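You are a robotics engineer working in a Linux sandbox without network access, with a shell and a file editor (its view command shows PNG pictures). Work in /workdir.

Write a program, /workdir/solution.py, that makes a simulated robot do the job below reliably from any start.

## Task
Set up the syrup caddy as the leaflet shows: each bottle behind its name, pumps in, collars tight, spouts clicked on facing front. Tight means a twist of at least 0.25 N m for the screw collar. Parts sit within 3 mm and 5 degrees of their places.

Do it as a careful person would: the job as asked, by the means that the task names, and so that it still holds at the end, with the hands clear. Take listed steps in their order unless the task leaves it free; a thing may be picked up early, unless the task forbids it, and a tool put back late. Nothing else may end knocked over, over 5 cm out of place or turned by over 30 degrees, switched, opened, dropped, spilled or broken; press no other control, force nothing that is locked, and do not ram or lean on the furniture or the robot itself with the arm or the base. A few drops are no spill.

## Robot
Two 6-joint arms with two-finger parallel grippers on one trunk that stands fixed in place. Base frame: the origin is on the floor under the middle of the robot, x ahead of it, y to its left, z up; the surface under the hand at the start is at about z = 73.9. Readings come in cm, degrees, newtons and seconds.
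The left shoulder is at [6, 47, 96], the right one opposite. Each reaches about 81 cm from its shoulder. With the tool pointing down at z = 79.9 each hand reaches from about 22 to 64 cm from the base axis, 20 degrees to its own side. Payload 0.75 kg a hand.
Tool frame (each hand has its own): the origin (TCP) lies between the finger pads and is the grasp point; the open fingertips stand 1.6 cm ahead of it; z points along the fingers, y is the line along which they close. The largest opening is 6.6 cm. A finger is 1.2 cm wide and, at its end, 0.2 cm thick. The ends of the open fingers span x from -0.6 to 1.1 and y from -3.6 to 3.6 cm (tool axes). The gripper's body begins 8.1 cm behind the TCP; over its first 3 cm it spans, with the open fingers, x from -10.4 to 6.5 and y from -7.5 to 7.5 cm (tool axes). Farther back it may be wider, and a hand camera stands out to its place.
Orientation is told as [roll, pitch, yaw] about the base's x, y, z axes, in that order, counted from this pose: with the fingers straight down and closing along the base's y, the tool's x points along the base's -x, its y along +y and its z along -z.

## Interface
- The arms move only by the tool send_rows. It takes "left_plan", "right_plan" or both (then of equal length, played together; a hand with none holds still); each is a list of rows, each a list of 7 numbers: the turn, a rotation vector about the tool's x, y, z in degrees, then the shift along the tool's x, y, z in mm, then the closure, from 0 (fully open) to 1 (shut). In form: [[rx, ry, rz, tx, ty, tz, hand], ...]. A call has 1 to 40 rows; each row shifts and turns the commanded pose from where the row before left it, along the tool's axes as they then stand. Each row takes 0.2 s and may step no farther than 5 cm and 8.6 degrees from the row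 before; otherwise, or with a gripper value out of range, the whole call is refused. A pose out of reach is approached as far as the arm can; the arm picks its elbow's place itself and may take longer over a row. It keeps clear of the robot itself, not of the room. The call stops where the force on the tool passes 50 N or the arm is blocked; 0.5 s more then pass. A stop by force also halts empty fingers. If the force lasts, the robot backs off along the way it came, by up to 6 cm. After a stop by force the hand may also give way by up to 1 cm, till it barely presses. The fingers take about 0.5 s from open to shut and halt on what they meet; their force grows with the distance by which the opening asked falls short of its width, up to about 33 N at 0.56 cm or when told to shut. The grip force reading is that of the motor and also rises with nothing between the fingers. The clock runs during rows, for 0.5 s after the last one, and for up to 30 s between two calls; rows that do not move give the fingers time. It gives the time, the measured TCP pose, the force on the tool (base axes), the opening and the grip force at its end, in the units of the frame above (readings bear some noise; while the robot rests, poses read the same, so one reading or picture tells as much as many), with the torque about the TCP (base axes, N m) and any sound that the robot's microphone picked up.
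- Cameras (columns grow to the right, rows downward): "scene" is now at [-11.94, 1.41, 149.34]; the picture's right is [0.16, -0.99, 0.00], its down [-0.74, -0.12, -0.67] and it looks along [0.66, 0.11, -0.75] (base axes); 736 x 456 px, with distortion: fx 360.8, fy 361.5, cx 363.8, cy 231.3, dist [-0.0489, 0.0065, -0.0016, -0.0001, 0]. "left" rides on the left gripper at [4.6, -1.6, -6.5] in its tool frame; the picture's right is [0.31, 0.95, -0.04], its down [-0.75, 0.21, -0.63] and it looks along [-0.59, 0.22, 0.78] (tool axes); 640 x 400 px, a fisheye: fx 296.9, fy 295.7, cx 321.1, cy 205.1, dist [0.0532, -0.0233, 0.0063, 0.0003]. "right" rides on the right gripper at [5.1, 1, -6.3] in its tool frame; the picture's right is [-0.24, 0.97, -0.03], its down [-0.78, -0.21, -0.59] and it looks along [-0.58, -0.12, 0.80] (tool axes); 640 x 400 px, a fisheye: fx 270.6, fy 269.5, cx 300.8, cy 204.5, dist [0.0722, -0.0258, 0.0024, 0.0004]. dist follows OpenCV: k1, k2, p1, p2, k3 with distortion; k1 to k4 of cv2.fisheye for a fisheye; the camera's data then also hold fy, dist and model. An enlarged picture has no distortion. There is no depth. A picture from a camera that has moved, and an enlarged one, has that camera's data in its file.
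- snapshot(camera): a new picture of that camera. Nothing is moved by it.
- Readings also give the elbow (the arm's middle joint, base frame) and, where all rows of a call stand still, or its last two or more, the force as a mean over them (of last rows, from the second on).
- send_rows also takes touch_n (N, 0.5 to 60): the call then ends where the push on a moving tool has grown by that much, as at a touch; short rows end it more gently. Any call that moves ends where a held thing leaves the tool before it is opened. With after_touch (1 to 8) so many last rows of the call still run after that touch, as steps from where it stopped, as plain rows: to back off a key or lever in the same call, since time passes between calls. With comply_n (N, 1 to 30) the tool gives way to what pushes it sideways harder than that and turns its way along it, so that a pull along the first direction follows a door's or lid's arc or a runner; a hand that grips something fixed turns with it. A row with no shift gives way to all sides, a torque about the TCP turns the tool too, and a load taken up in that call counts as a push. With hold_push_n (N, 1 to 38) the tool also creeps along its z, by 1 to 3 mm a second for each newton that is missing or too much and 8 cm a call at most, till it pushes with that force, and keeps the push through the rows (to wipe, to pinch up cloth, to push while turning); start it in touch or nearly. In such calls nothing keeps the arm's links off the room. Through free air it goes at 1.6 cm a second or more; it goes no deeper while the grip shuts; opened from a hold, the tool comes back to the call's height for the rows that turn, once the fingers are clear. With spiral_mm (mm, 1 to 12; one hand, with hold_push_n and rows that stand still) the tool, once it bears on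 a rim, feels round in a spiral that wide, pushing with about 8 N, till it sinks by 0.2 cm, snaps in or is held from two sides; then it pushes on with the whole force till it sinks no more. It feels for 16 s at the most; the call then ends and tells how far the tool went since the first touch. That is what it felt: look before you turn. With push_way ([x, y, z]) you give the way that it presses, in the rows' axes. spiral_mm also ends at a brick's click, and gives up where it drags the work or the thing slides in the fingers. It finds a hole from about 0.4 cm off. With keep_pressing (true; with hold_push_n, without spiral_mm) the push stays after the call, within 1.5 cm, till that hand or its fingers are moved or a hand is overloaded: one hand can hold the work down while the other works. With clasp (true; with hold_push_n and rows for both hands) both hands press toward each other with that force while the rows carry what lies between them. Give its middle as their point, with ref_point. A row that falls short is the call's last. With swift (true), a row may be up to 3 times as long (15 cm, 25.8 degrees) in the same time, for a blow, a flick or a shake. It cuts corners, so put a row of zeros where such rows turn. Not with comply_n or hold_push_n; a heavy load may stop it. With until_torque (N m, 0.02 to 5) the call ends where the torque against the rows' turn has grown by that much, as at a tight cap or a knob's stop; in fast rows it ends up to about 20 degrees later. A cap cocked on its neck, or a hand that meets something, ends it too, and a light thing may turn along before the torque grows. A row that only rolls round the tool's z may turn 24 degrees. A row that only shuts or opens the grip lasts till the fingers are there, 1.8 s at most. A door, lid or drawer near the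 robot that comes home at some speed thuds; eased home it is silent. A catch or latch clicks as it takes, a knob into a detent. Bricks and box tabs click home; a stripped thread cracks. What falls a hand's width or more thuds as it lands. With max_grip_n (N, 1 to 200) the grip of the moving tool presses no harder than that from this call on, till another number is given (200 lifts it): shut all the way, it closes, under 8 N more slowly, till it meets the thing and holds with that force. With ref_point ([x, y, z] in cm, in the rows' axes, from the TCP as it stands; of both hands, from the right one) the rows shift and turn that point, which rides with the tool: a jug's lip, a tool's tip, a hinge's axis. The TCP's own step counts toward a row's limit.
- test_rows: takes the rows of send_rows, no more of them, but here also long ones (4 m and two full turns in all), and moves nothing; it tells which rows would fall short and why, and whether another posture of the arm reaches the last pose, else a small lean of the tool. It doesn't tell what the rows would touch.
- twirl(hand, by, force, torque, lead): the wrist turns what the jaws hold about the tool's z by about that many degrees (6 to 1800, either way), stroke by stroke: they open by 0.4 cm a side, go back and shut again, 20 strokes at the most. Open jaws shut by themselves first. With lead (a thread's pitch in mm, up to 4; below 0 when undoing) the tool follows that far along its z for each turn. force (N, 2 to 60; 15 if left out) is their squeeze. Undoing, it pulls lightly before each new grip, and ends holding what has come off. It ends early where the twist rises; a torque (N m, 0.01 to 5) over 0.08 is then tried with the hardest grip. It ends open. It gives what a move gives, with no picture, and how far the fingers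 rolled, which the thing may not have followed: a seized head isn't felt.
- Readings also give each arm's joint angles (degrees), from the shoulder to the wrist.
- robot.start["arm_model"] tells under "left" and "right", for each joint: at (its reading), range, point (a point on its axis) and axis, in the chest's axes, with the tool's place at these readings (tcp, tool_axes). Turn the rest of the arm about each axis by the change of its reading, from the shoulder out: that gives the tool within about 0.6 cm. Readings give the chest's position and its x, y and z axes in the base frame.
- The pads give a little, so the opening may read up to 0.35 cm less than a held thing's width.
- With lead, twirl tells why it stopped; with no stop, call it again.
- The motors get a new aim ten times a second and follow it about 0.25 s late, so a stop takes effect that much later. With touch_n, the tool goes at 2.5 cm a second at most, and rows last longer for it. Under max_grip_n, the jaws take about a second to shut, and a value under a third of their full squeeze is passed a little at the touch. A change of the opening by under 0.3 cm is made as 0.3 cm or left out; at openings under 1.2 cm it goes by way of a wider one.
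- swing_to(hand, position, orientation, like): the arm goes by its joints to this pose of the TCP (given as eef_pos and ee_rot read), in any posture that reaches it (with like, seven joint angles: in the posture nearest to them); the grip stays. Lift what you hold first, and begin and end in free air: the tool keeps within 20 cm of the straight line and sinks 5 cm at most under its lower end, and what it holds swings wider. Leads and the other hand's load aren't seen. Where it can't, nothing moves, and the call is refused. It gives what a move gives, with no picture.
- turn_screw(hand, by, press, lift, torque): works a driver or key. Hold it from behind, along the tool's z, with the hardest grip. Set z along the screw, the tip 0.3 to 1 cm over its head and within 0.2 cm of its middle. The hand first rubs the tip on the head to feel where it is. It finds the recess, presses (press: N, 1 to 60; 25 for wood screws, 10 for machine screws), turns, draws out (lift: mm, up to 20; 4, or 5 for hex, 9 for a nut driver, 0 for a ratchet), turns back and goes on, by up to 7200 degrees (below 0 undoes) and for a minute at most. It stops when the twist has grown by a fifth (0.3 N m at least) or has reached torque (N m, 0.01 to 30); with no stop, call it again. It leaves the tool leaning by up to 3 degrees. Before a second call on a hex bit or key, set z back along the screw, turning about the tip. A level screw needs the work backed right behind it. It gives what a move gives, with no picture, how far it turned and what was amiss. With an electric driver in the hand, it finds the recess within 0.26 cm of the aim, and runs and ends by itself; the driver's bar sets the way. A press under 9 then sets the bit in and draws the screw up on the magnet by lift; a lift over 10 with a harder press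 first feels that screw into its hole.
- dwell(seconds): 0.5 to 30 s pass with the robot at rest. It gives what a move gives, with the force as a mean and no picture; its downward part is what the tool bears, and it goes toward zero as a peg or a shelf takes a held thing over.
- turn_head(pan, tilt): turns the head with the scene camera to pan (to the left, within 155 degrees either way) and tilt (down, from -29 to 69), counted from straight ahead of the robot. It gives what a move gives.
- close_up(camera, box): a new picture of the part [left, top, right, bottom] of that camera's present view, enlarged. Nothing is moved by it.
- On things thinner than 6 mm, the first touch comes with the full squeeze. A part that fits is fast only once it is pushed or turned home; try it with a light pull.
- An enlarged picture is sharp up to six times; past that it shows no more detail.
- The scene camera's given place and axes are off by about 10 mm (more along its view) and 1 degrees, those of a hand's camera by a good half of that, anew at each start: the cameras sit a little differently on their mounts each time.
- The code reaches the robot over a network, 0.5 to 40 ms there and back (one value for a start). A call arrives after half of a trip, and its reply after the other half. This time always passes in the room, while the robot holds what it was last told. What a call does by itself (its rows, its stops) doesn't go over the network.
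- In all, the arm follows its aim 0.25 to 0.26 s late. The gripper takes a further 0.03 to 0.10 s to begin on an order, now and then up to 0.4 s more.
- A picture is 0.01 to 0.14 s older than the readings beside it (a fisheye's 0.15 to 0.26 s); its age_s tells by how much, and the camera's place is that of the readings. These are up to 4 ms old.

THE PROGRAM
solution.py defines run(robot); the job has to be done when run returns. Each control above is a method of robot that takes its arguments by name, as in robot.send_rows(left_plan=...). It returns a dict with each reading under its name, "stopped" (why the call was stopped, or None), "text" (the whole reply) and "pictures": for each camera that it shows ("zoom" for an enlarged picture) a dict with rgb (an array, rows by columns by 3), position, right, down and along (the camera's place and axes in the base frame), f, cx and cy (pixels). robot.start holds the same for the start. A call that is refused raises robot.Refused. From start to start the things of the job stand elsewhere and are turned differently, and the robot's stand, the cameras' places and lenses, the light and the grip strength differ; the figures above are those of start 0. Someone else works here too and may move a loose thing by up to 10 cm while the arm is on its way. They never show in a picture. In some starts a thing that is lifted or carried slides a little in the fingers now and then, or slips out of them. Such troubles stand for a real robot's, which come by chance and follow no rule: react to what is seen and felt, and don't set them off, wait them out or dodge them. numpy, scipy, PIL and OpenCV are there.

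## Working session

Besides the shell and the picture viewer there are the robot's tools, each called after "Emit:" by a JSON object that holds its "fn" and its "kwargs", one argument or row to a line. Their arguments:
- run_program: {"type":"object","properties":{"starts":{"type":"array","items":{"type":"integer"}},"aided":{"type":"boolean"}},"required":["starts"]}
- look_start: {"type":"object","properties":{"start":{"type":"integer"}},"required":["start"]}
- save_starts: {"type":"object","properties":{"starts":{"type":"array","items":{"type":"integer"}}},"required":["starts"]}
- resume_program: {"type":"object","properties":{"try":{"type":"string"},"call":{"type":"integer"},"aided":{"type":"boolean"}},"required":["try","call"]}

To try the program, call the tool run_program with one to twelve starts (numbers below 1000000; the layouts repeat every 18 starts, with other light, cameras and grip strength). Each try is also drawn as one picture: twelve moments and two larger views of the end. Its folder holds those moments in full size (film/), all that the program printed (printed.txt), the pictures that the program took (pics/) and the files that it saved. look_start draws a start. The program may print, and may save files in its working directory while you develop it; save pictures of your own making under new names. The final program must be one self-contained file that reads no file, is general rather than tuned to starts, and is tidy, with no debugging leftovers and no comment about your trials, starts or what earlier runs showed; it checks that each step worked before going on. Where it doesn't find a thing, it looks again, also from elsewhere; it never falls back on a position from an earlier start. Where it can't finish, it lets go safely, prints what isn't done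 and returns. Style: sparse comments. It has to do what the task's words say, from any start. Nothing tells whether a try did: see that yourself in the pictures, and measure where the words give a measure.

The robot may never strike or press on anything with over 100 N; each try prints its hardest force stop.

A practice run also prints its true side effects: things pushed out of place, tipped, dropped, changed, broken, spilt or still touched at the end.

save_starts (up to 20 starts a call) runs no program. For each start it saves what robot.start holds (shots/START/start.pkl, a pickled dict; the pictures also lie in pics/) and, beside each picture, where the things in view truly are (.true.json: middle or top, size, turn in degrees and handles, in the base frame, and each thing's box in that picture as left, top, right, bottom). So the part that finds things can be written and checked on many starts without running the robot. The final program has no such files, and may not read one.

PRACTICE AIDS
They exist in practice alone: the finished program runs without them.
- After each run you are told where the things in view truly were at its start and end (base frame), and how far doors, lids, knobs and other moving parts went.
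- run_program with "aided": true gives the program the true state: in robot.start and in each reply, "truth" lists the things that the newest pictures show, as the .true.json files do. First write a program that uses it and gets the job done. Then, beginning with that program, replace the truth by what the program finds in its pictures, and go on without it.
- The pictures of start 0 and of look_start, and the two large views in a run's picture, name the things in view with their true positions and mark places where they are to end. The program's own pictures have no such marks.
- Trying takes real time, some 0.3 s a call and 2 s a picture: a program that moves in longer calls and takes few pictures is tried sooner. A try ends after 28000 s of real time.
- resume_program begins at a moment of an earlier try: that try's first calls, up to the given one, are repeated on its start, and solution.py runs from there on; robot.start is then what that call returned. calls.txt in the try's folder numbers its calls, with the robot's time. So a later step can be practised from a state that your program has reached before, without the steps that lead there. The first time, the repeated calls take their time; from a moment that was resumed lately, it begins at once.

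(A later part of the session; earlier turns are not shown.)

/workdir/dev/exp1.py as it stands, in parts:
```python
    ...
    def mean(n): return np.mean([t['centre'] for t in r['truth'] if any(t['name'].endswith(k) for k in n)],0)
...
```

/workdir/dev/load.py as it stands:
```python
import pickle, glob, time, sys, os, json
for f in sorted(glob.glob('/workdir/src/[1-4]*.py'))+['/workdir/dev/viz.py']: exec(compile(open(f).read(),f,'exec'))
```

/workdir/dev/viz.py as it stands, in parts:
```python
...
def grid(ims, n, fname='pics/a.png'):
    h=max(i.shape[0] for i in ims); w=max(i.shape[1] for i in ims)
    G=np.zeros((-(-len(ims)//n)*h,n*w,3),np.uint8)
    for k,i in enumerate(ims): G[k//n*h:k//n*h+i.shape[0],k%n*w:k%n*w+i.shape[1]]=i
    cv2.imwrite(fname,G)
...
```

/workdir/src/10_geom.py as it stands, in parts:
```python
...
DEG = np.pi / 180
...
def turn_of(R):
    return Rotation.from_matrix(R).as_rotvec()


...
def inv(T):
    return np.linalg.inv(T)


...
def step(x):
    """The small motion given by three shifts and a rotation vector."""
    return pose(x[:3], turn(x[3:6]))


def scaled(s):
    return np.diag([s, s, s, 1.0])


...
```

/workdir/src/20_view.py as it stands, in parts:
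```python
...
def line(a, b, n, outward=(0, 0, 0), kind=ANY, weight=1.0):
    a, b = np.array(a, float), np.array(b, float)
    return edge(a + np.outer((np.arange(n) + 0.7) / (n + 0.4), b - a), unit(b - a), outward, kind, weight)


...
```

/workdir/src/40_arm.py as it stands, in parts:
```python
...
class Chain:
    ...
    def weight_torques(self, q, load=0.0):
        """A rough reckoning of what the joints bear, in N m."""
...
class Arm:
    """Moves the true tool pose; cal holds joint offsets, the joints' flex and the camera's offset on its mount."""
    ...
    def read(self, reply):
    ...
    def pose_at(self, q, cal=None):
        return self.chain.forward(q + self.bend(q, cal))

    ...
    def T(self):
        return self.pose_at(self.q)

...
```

View /workdir/pics/a.png

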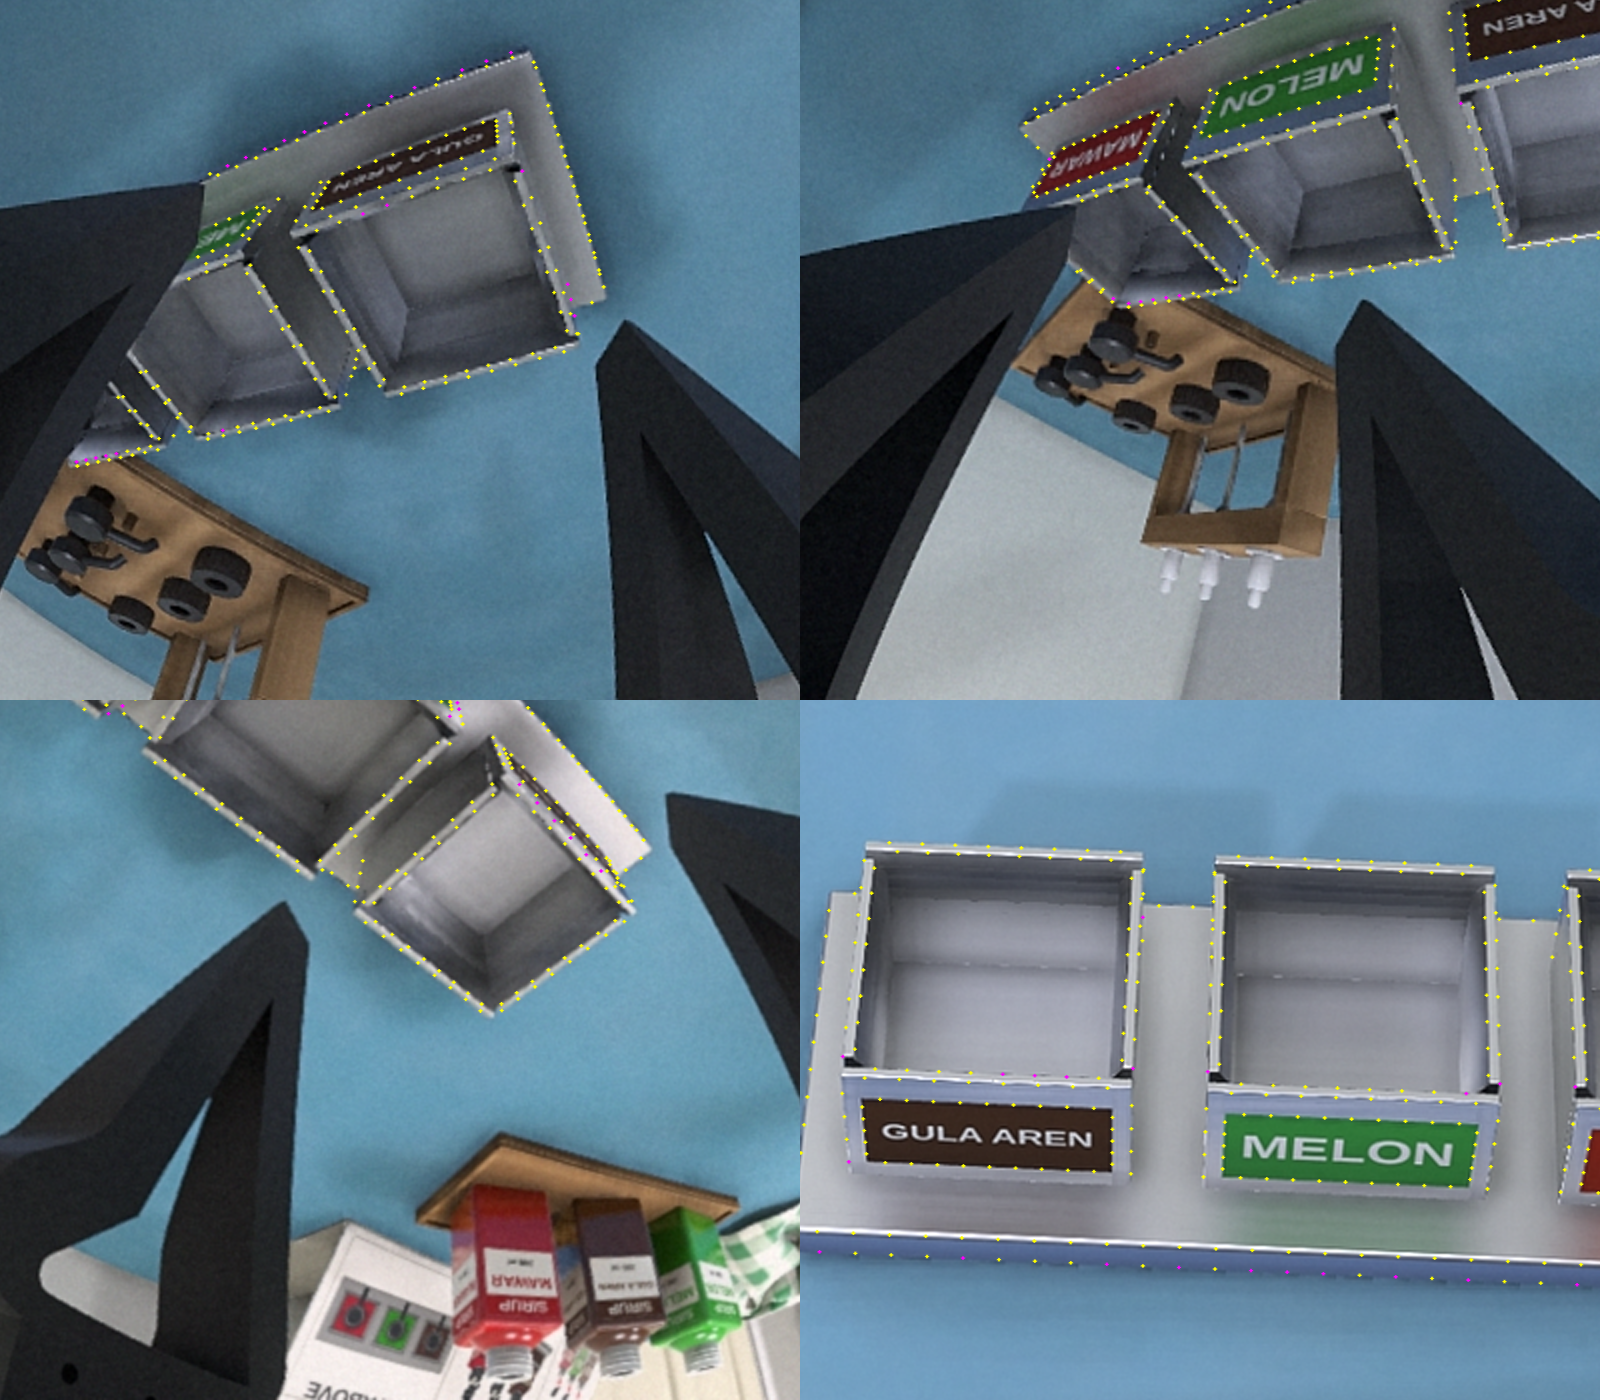

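```bash
cd /workdir && cat > t2.py <<'E'
exec(open('dev/load.py').read())
res=pickle.load(open('dev/meas.pkl','rb'))
SP=np.r_[np.array([1,1,1,2.5,1.5,2.5])*DEG, np.array([0,.1,.1,1,1,.5])*DEG, [.03,.03,.06,.007,.007,.007]]
def log(T): return np.r_[T[:3,3],turn_of(T[:3,:3])]
for st in (4,5,7,9):
    d=pickle.load(open(f'runs/007_start{st}/data.pkl','rb'))
    class R: start=d['start']
    arms={h:Arm(R,h) for h in('left','right')}
    rs=[r for r in res if r['st']==st and r['hand']!='scene' and r['score']>.55]
    C0=rs[0]['C']; s0=rs[0]['s']
    def run(use,back=0):
        spread=np.r_[3,3,2,.1,.05,SP,np.ones(6)*back*DEG,SP,np.ones(6)*back*DEG]
        def err(z,r):
            x=z*spread; a=arms[r['hand']]; c=x[5:29] if r['hand']=='left' else x[29:]
            cam=a.pose_at(r['q']+c[18:]*r['way'],c)@step(c[12:18])@a.mount@step(r['mountx'])
            C=C0@step([*x[:3],0,0,x[3]]); M=inv(cam)@C; M[:3,3]/=1+x[4]
            return log(inv(r['M']@scaled(1/s0))@M)
        W=[np.linalg.cholesky(np.linalg.inv(r['doubt']+np.diag([.03,.03,.03,.002,.002,.002])**2)).T for r in use]
        f=least_squares(lambda z:np.concatenate([w@err(z,r) for w,r in zip(W,use)]+[z]),np.zeros(len(spread)),loss='soft_l1',f_scale=2,max_nfev=20)
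        return f.x*spread,np.array([err(f.x,r) for r in rs])*[10,10,10,1/DEG,1/DEG,1/DEG]
    for back in(0,.3):
        x,E=run(rs,back); print(st,back,x[:5],'rms',np.sqrt((E**2).mean(0)),'med',np.median(np.abs(E),0))
        for c in(x[5:29],x[29:]): print('   ',(c[:12]/DEG).round(2),c[12:15].round(2),(c[15:]/DEG).round(2))
    use=[r for r in rs if r['hand']=='left'][:6]+[r for r in rs if r['hand']=='right'][:6]
    x,E=run(use); E=E[[not any(r is u for u in use) for r in rs]]; print(' cv',x[:5],'rms',np.sqrt((E**2).mean(0)),'med',np.median(np.abs(E),0))
E
time python3 t2.py
```

```text
4 0 [ 0.112 -0.38   0.2   -0.006 -0.001] rms [0.295 0.257 0.442 0.2   0.226 0.096] med [0.182 0.117 0.286 0.086 0.151 0.073]
    [ 0.2  -0.44  0.15  1.5  -2.06  2.16 -0.    0.04  0.02 -0.3  -0.36 -0.  ] [-0.05  0.   -0.04] [-0.23 -0.08 -0.05 -0.   -0.    0.   -0.   -0.    0.  ]
    [-0.58 -0.05 -0.61  0.15  1.72 -2.83 -0.    0.01  0.06  0.17 -0.2   0.  ] [-0.11  0.    0.01] [-0.19 -0.08 -0.06  0.    0.    0.    0.    0.    0.  ]
4 0.3 [ 0.142 -0.339  0.162 -0.005 -0.001] rms [0.271 0.269 0.422 0.196 0.221 0.092] med [0.194 0.117 0.277 0.095 0.159 0.062]
    [ 0.16 -0.51  0.23  1.49 -2.13  2.17  0.    0.04  0.02 -0.28 -0.34 -0.  ] [-0.04 -0.   -0.04] [-0.24 -0.08 -0.05 -0.01 -0.02 -0.03  0.01 -0.01 -0.05]
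    [-0.58  0.05 -0.67  0.14  1.72 -2.89  0.    0.01  0.04  0.18 -0.08  0.  ] [-0.12  0.    0.01] [-0.17 -0.1  -0.06 -0.01 -0.03 -0.    0.   -0.   -0.04]
 cv [ 0.094 -0.435 -0.036 -0.008  0.004] rms [0.646 0.515 0.635 0.175 0.312 0.15 ] med [0.556 0.299 0.337 0.142 0.233 0.098]
5 0 [-0.171  0.574 -0.495  0.019  0.004] rms [0.273 0.256 0.302 0.171 0.286 0.058] med [0.187 0.105 0.132 0.114 0.154 0.05 ]
    [ 0.52  1.04  0.07 -4.14  2.37  4.64  0.   -0.05  0.   -0.26 -0.35  0.  ] [-0.03 -0.   -0.03] [-0.1  -0.06 -0.09  0.   -0.   -0.   -0.    0.    0.  ]
    [ 0.91  1.09 -0.1  -0.16 -1.05  0.4  -0.   -0.09 -0.03 -0.93 -0.51  0.  ] [-0.05  0.    0.02] [-0.03 -0.01  0.01  0.    0.    0.    0.    0.    0.  ]
5 0.3 [-0.149  0.562 -0.495  0.018  0.005] rms [0.256 0.25  0.302 0.167 0.276 0.059] med [0.143 0.112 0.159 0.107 0.137 0.045]
    [ 0.52  0.97  0.03 -4.18  2.36  4.58  0.   -0.05  0.01 -0.19 -0.4   0.  ] [-0.03  0.   -0.04] [-0.1  -0.02 -0.09 -0.01  0.04  0.01 -0.01 -0.01 -0.04]
    [ 0.88  1.09 -0.1  -0.16 -1.04  0.42  0.   -0.09 -0.03 -0.92 -0.46  0.  ] [-0.04  0.    0.01] [-0.03 -0.01  0.01 -0.    0.02  0.01  0.    0.    0.01]
 cv [-0.241  0.496 -0.621  0.019  0.005] rms [0.457 0.417 0.372 0.169 0.362 0.062] med [0.19  0.183 0.301 0.094 0.246 0.056]
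7 0 [ 0.476 -0.332 -0.097  0.004  0.002] rms [0.283 0.257 0.464 0.242 0.321 0.1  ] med [0.156 0.128 0.266 0.12  0.25  0.06 ]
    [-0.91 -0.8   0.15  4.01 -1.13  2.41  0.    0.02 -0.03  0.31 -0.57  0.  ] [-0.06  0.01 -0.01] [ 0.19  0.02 -0.05 -0.    0.   -0.   -0.    0.   -0.  ]
    [ 0.99 -0.17  0.51 -3.17 -1.8  -3.09 -0.    0.01 -0.04  0.15 -0.31  0.  ] [-0.09  0.   -0.01] [-0.16  0.   -0.07  0.    0.    0.    0.    0.    0.  ]
7 0.3 [ 0.481 -0.333 -0.087  0.005  0.002] rms [0.288 0.252 0.441 0.24  0.316 0.098] med [0.161 0.122 0.228 0.119 0.243 0.06 ]
    [-0.92 -0.77  0.09  4.02 -1.12  2.42  0.    0.02 -0.01  0.32 -0.58  0.  ] [-0.05  0.01 -0.02] [ 0.19  0.04 -0.06 -0.01  0.03  0.03  0.    0.02 -0.  ]
    [ 0.99 -0.17  0.5  -3.18 -1.77 -3.1  -0.    0.01 -0.04  0.16 -0.32  0.  ] [-0.08  0.   -0.01] [-0.16 -0.   -0.07  0.01  0.01  0.01 -0.01  0.01  0.03]
 cv [ 0.423 -0.375 -0.052  0.003  0.002] rms [0.568 0.496 0.662 0.322 0.38  0.117] med [0.167 0.351 0.386 0.104 0.251 0.068]
9 0 [ 0.321 -0.277 -0.1   -0.009 -0.002] rms [0.401 0.285 0.354 0.227 0.216 0.078] med [0.128 0.205 0.153 0.086 0.169 0.063]
    [-0.39 -0.37  0.2   2.5  -1.45 -1.39  0.    0.01 -0.   -0.25 -0.54  0.  ] [-0.03  0.01 -0.02] [ 0.16 -0.12  0.03 -0.    0.   -0.    0.    0.    0.  ]
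    [ 0.38 -0.3   0.44 -1.37 -1.05  0.71  0.    0.02 -0.01  0.   -0.74  0.  ] [-0.09  0.02  0.  ] [-0.05 -0.01  0.02  0.    0.    0.    0.    0.    0.  ]
9 0.3 [ 0.319 -0.251 -0.03  -0.008 -0.003] rms [0.361 0.289 0.344 0.23  0.213 0.076] med [0.163 0.202 0.136 0.082 0.162 0.064]
    [-0.39 -0.57  0.31  2.48 -1.48 -1.35  0.    0.02 -0.01 -0.28 -0.52  0.  ] [-0.03  0.01 -0.02] [ 0.16 -0.1   0.03  0.   -0.01 -0.01 -0.02  0.03 -0.01]
    [ 0.41 -0.27  0.32 -1.39 -0.92  0.71  0.    0.01 -0.01  0.17 -0.57 -0.  ] [-0.09  0.02 -0.  ] [-0.06 -0.04  0.02  0.    0.01 -0.01 -0.01 -0.03  0.  ]
 cv [ 0.255 -0.242 -0.041 -0.006 -0.002] rms [0.549 0.535 0.512 0.31  0.274 0.103] med [0.247 0.404 0.314 0.105 0.185 0.078]
real	1m33.696s
user	1m46.904s
sys	0m0.263s
```

```bash
cd /workdir && cat > t3.py <<'E'
exec(open('dev/load.py').read())
import matplotlib; matplotlib.use('Agg'); import matplotlib.pyplot as plt
fig,ax=plt.subplots(3,6,figsize=(20,11))
for st,mk in zip((4,5,7,9),'o^sx'):
    d=pickle.load(open(f'runs/007_start{st}/data.pkl','rb'))
    class R: start=d['start']
    arms={h:Arm(R,h) for h in('left','right')}
    for h,q0,q1,aim,way,n,F,Mo in d['log'][9:]:
        if n==0: continue
        tq=arms[h].chain.weight_torques(q1); lag=(aim-q1)/DEG; mv=(q1-q0)/DEG
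        for j in range(6):
            c='r' if mv[j]>0.02 else 'b' if mv[j]<-0.02 else '0.7'
            if n>3: ax[0,j].plot(tq[j] if j not in (0,) else q1[j],lag[j],mk,color='r' if way[j]>0 else 'b',ms=3)
            else:
                ax[1,j].plot(tq[j] if j not in (0,) else q1[j],lag[j],mk,color=c,ms=2,zorder=1 if c=='0.7' else 2)
                ax[2,j].plot((aim-q0-Arm.SAG*tq)[j]/DEG,mv[j],mk,color='k',ms=2)
for a in ax.flat: a.grid()
for j in range(6): ax[2,j].set_xlim(-1.6,1.6); ax[2,j].set_ylim(-.8,.8)
plt.tight_layout(); plt.savefig('pics/a.png',dpi=80)
E
python3 t3.py
```

```text
Traceback (most recent call last):
  File "/workdir/t3.py", line 2, in <module>
    import matplotlib; matplotlib.use('Agg'); import matplotlib.pyplot as plt
    ^^^^^^^^^^^^^^^^^
ModuleNotFoundError: No module named 'matplotlib'
```

View /workdir/pics/a.png

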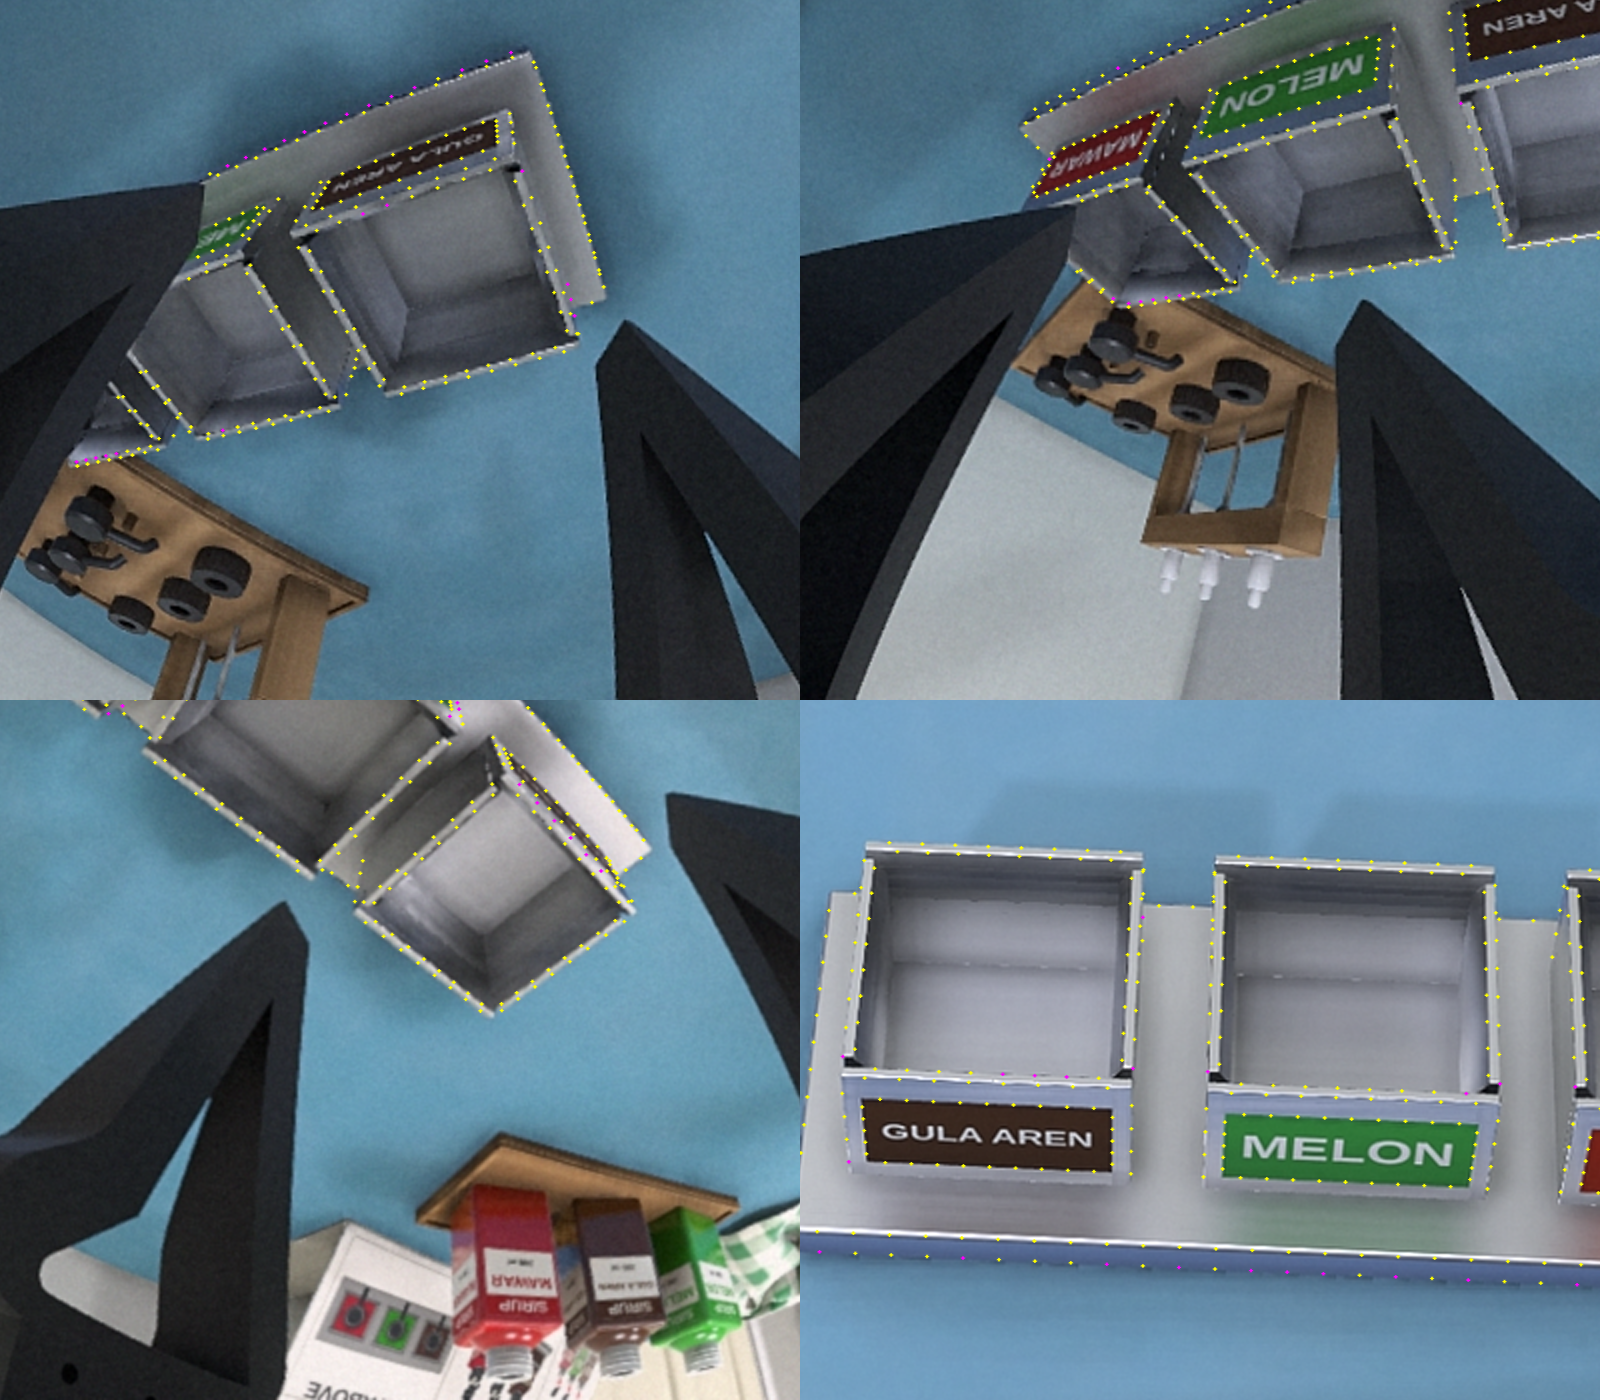

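```bash
cd /workdir && cat >> dev/viz.py <<'E'
def scatter(pts,title='',W=260,H=260,lim=None):
    im=np.full((H,W,3),255,np.uint8); P=np.array([p[:2] for p in pts],float)
    lo,hi=(np.percentile(P,.5,0),np.percentile(P,99.5,0)) if lim is None else map(np.array,lim); m=(hi-lo)*.05+1e-6; lo=lo-m; hi=hi+m
    f=lambda p:(int((p[0]-lo[0])/(hi[0]-lo[0])*W),int(H-(p[1]-lo[1])/(hi[1]-lo[1])*H))
    for k in(0,1):
        r=hi[k]-lo[k]; st=10**np.floor(np.log10(r/3)); st*=5 if r/st>15 else 2 if r/st>7 else 1
        for t in np.arange(np.ceil(lo[k]/st)*st,hi[k],st):
            a,b=(f([t,lo[1]]),f([t,hi[1]])) if k==0 else (f([lo[0],t]),f([hi[0],t]))
            cv2.line(im,a,b,(225,)*3); cv2.putText(im,f'{round(t,6):g}',(a[0]+1,a[1]-2),0,.33,(0,0,0))
    for p in pts: cv2.circle(im,f(p),1,p[2],-1)
    cv2.putText(im,title,(40,12),0,.4,(0,0,0)); cv2.rectangle(im,(0,0),(W-1,H-1),(0,0,0)); return im
E
cat > t3.py <<'E'
exec(open('dev/load.py').read())
P=[[[] for j in range(6)] for i in range(3)]
for st in (4,5,7,9):
    d=pickle.load(open(f'runs/007_start{st}/data.pkl','rb'))
    class R: start=d['start']
    arms={h:Arm(R,h) for h in('left','right')}
    for h,q0,q1,aim,way,n,F,Mo in d['log'][9:]:
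        if n==0: continue
        tq=arms[h].chain.weight_torques(q1); lag=(aim-q1)/DEG; mv=(q1-q0)/DEG
        for j in range(6):
            c=(0,0,255) if mv[j]>0.02 else (255,0,0) if mv[j]<-0.02 else (170,)*3
            x=tq[j] if j else q1[j]
            if n>3: P[0][j].append((x,lag[j],(0,0,255) if way[j]>0 else (255,0,0)))
            else:
                P[1][j].append((x,lag[j],c)); P[2][j].append(((aim-q0-Arm.SAG*tq)[j]/DEG,mv[j],(0,0,0)))
os.remove('pics/a.png')
grid([scatter(P[i][j],f'{["move","settle","resp"][i]} j{j}') for i in range(3) for j in range(6)],6)
E
python3 t3.py
```

```text
(no output)
```

View /workdir/pics/a.png

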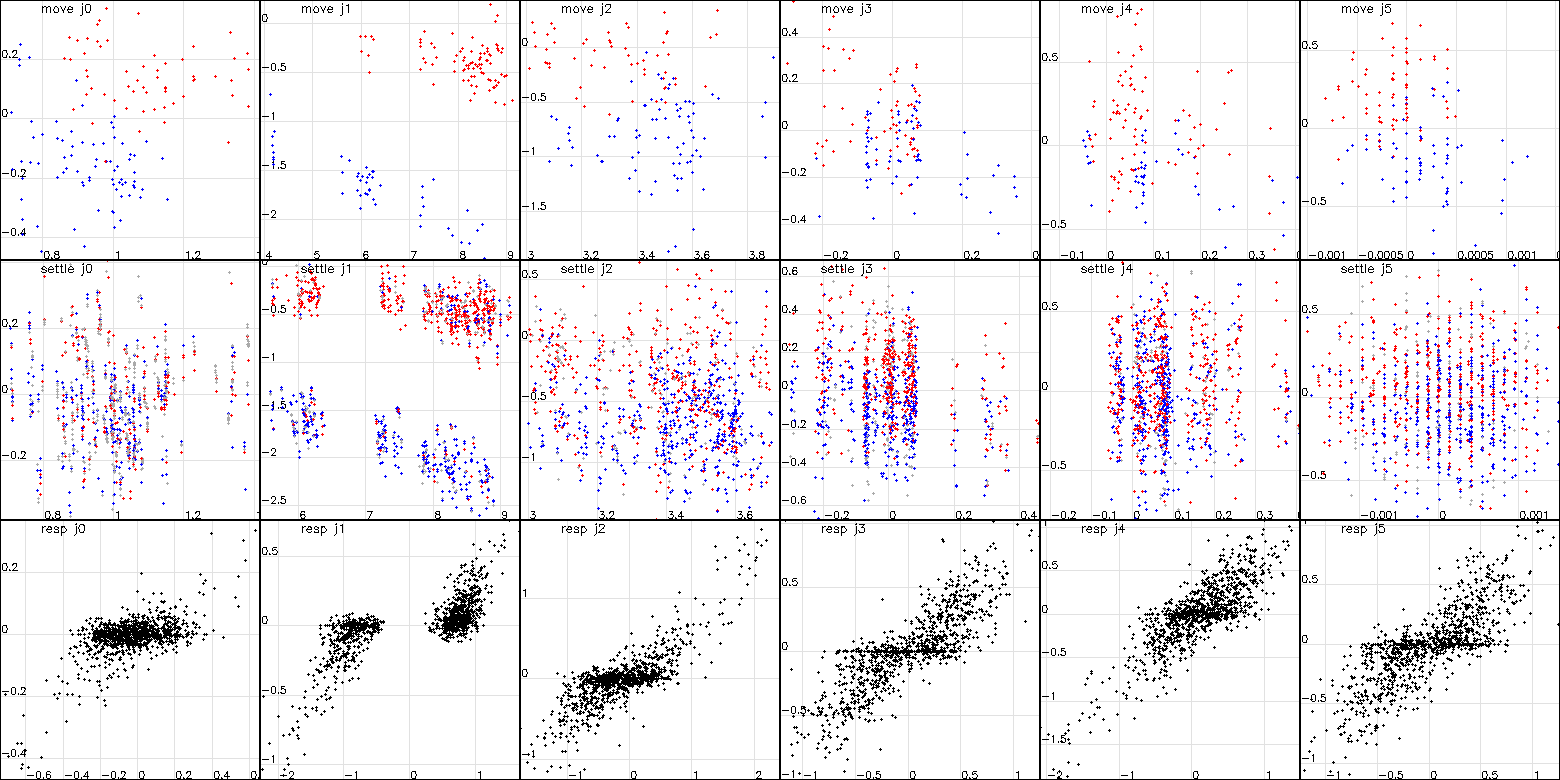

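```bash
cd /workdir && cat > t3.py <<'E'
exec(open('dev/load.py').read())
ims=[]
for st,hh in ((4,'right'),(5,'left'),(7,'right')):
    P=[[] for j in range(6)]
    d=pickle.load(open(f'runs/007_start{st}/data.pkl','rb'))
    class R: start=d['start']
    arms={h:Arm(R,h) for h in('left','right')}
    for i,(h,q0,q1,aim,way,n,F,Mo) in enumerate(d['log'][9:]):
        if n==0 or h!=hh: continue
        tq=arms[h].chain.weight_torques(q1); lag=(aim-q1)/DEG; mv=(q1-q0)/DEG
        if st==4 and i<26: print(n,(aim/DEG).round(2),mv.round(2),lag.round(2))
        for j in range(6):
            c=(0,0,255) if mv[j]>0.08 else (255,0,0) if mv[j]<-0.08 else (170,)*3
            P[j].append((i,lag[j],c))
    ims+=[scatter(p) for p in P]
grid(ims,6)
E
python3 t3.py; sed -n 30,36p runs/007_start4/calls.txt | cut -c1-400
```

```text
3 [56.99 34.87 74.02  0.19 70.17  4.09] [-0.01  0.02 -0.04  0.01  0.12 -0.01] [-0.13 -0.32 -1.06 -0.    0.6  -0.12]
3 [56.99 34.87 73.85  0.19 70.6   4.09] [-0.01  0.07 -0.52 -0.08  0.75 -0.08] [-0.12 -0.39 -0.72  0.08  0.28 -0.04]
3 [56.99 35.1  73.85  0.19 70.79  4.09] [ 0.04  0.09  0.08  0.04  0.32 -0.08] [-0.16 -0.25 -0.8   0.04  0.15  0.03]
3 [56.99 35.1  73.85  0.19 70.07  4.42] [-0.07  0.2  -0.05  0.08 -0.55  0.31] [-0.09 -0.45 -0.75 -0.04 -0.01  0.06]
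3 [56.99 33.36 73.85  0.19 70.61  3.92] [-0.08 -0.05 -0.13  0.02  0.48 -0.68] [-0.02 -2.14 -0.62 -0.05  0.05  0.24]
3 [56.99 33.16 73.85 -0.19 70.83  4.2 ] [-0.06 -0.29 -0.06 -0.12  0.15  0.18] [ 0.04 -2.05 -0.56 -0.31  0.12  0.34]
3 [56.99 33.16 73.85 -0.19 70.98  4.31] [-0.   -0.07  0.03 -0.11 -0.05  0.04] [ 0.04 -1.97 -0.59 -0.2   0.31  0.42]
3 [56.99 35.03 73.85  0.37 71.06  4.4 ] [-0.01  0.18 -0.02  0.04  0.33  0.38] [ 0.05 -0.28 -0.58  0.32  0.06  0.12]
3 [56.99 35.03 73.85  0.49 70.74  4.14] [ 0.03  0.18  0.01  0.1  -0.31  0.1 ] [ 0.02 -0.47 -0.59  0.34  0.04 -0.23]
3 [56.99 33.25 73.85  0.49 70.74  3.88] [-0.03 -0.13 -0.06  0.4  -0.03 -0.57] [ 0.06 -2.11 -0.53 -0.06  0.07  0.08]
6 [54.19 25.78 83.99 -0.28 68.46 -7.54] [ -2.58  -7.72   9.63  -0.7   -2.09 -11.24] [-0.16 -1.87 -0.01 -0.13 -0.13 -0.1 ]
3 [54.19 25.78 83.99  0.39 68.3  -7.58] [-0.01 -0.08  0.11  0.12 -0.12 -0.05] [-0.15 -1.79 -0.13  0.41 -0.17 -0.08]
3 [54.19 25.78 83.99  0.46 68.01 -7.69] [-0.01 -0.09  0.28  0.39 -0.64 -0.25] [-0.14 -1.7  -0.4   0.1   0.19  0.06]
3 [54.19 25.78 83.99 -0.19 67.87 -7.47] [ 0.01  0.02  0.01 -0.44  0.02 -0.02] [-0.15 -1.72 -0.42 -0.12  0.04  0.31]
3 [54.19 25.48 83.99  0.21 67.8  -7.34] [ 0.02 -0.08 -0.05  0.11  0.14  0.18] [-0.18 -1.93 -0.37  0.18 -0.18  0.25]
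3 [54.19 25.48 83.99  0.21 67.7  -7.34] [0. 0. 0. 0. 0. 0.] [-0.18 -1.93 -0.37  0.18 -0.28  0.25]
3 [54.19 25.48 84.71  0.46 67.53 -7.34] [-0.02 -0.29  0.9   0.12 -0.7   0.23] [-0.15 -1.64 -0.55  0.31  0.24  0.02]
3 [54.19 25.13 84.71  0.63 67.04 -7.7 ] [-0.02 -0.2  -0.    0.46  0.06 -0.3 ] [-0.13 -1.79 -0.55  0.02 -0.31 -0.04]
3 [54.19 27.35 83.53  0.26 68.24 -7.8 ] [-0.04  0.61 -0.68 -0.16  0.46 -0.08] [-0.09 -0.18 -1.04 -0.19  0.44 -0.06]
8 [ 49.05  17.76 102.52  -0.21  57.71  10.59] [-5.16 -8.26 18.1  -0.46 -9.79 17.82] [-0.07 -1.51 -0.15 -0.2  -0.3   0.51]
3 [ 49.05  17.76 102.64   0.29  57.55  10.59] [ 0.02 -0.12  0.29  0.3  -0.42  0.36] [-0.1  -1.39 -0.31  0.   -0.05  0.15]
3 [ 49.05  17.76 102.72   0.29  57.55  10.05] [-0.03  0.01 -0.02  0.12 -0.01 -0.09] [-0.07 -1.4  -0.21 -0.11 -0.04 -0.3 ]
3 [ 49.05  17.76 102.79   0.05  57.55   9.84] [ 0.02  0.04  0.18 -0.11 -0.2  -0.72] [-0.09 -1.44 -0.32 -0.24  0.16  0.21]
3 [ 49.05  17.76 102.79  -0.02  57.55  10.39] [ 0.01 -0.06  0.1  -0.14 -0.12  0.48] [-0.1  -1.38 -0.41 -0.18  0.28  0.27]
3 [ 49.05  17.15 102.79  -0.12  57.94  10.49] [-0.05 -0.38 -0.07 -0.12  0.47  0.31] [-0.04 -1.61 -0.34 -0.15  0.21  0.07]
3 [ 49.05  17.15 102.79   0.21  57.94  10.21] [ 0.   -0.01  0.04  0.   -0.03 -0.1 ] [-0.04 -1.6  -0.38  0.17  0.24 -0.11]
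30 37.2 s send_rows
31 38.4 s send_rows
32 39.5 s send_rows
33 40.7 s send_rows
34 41.8 s send_rows
35 43.8 s send_rows
36 44.9 s send_rows
```

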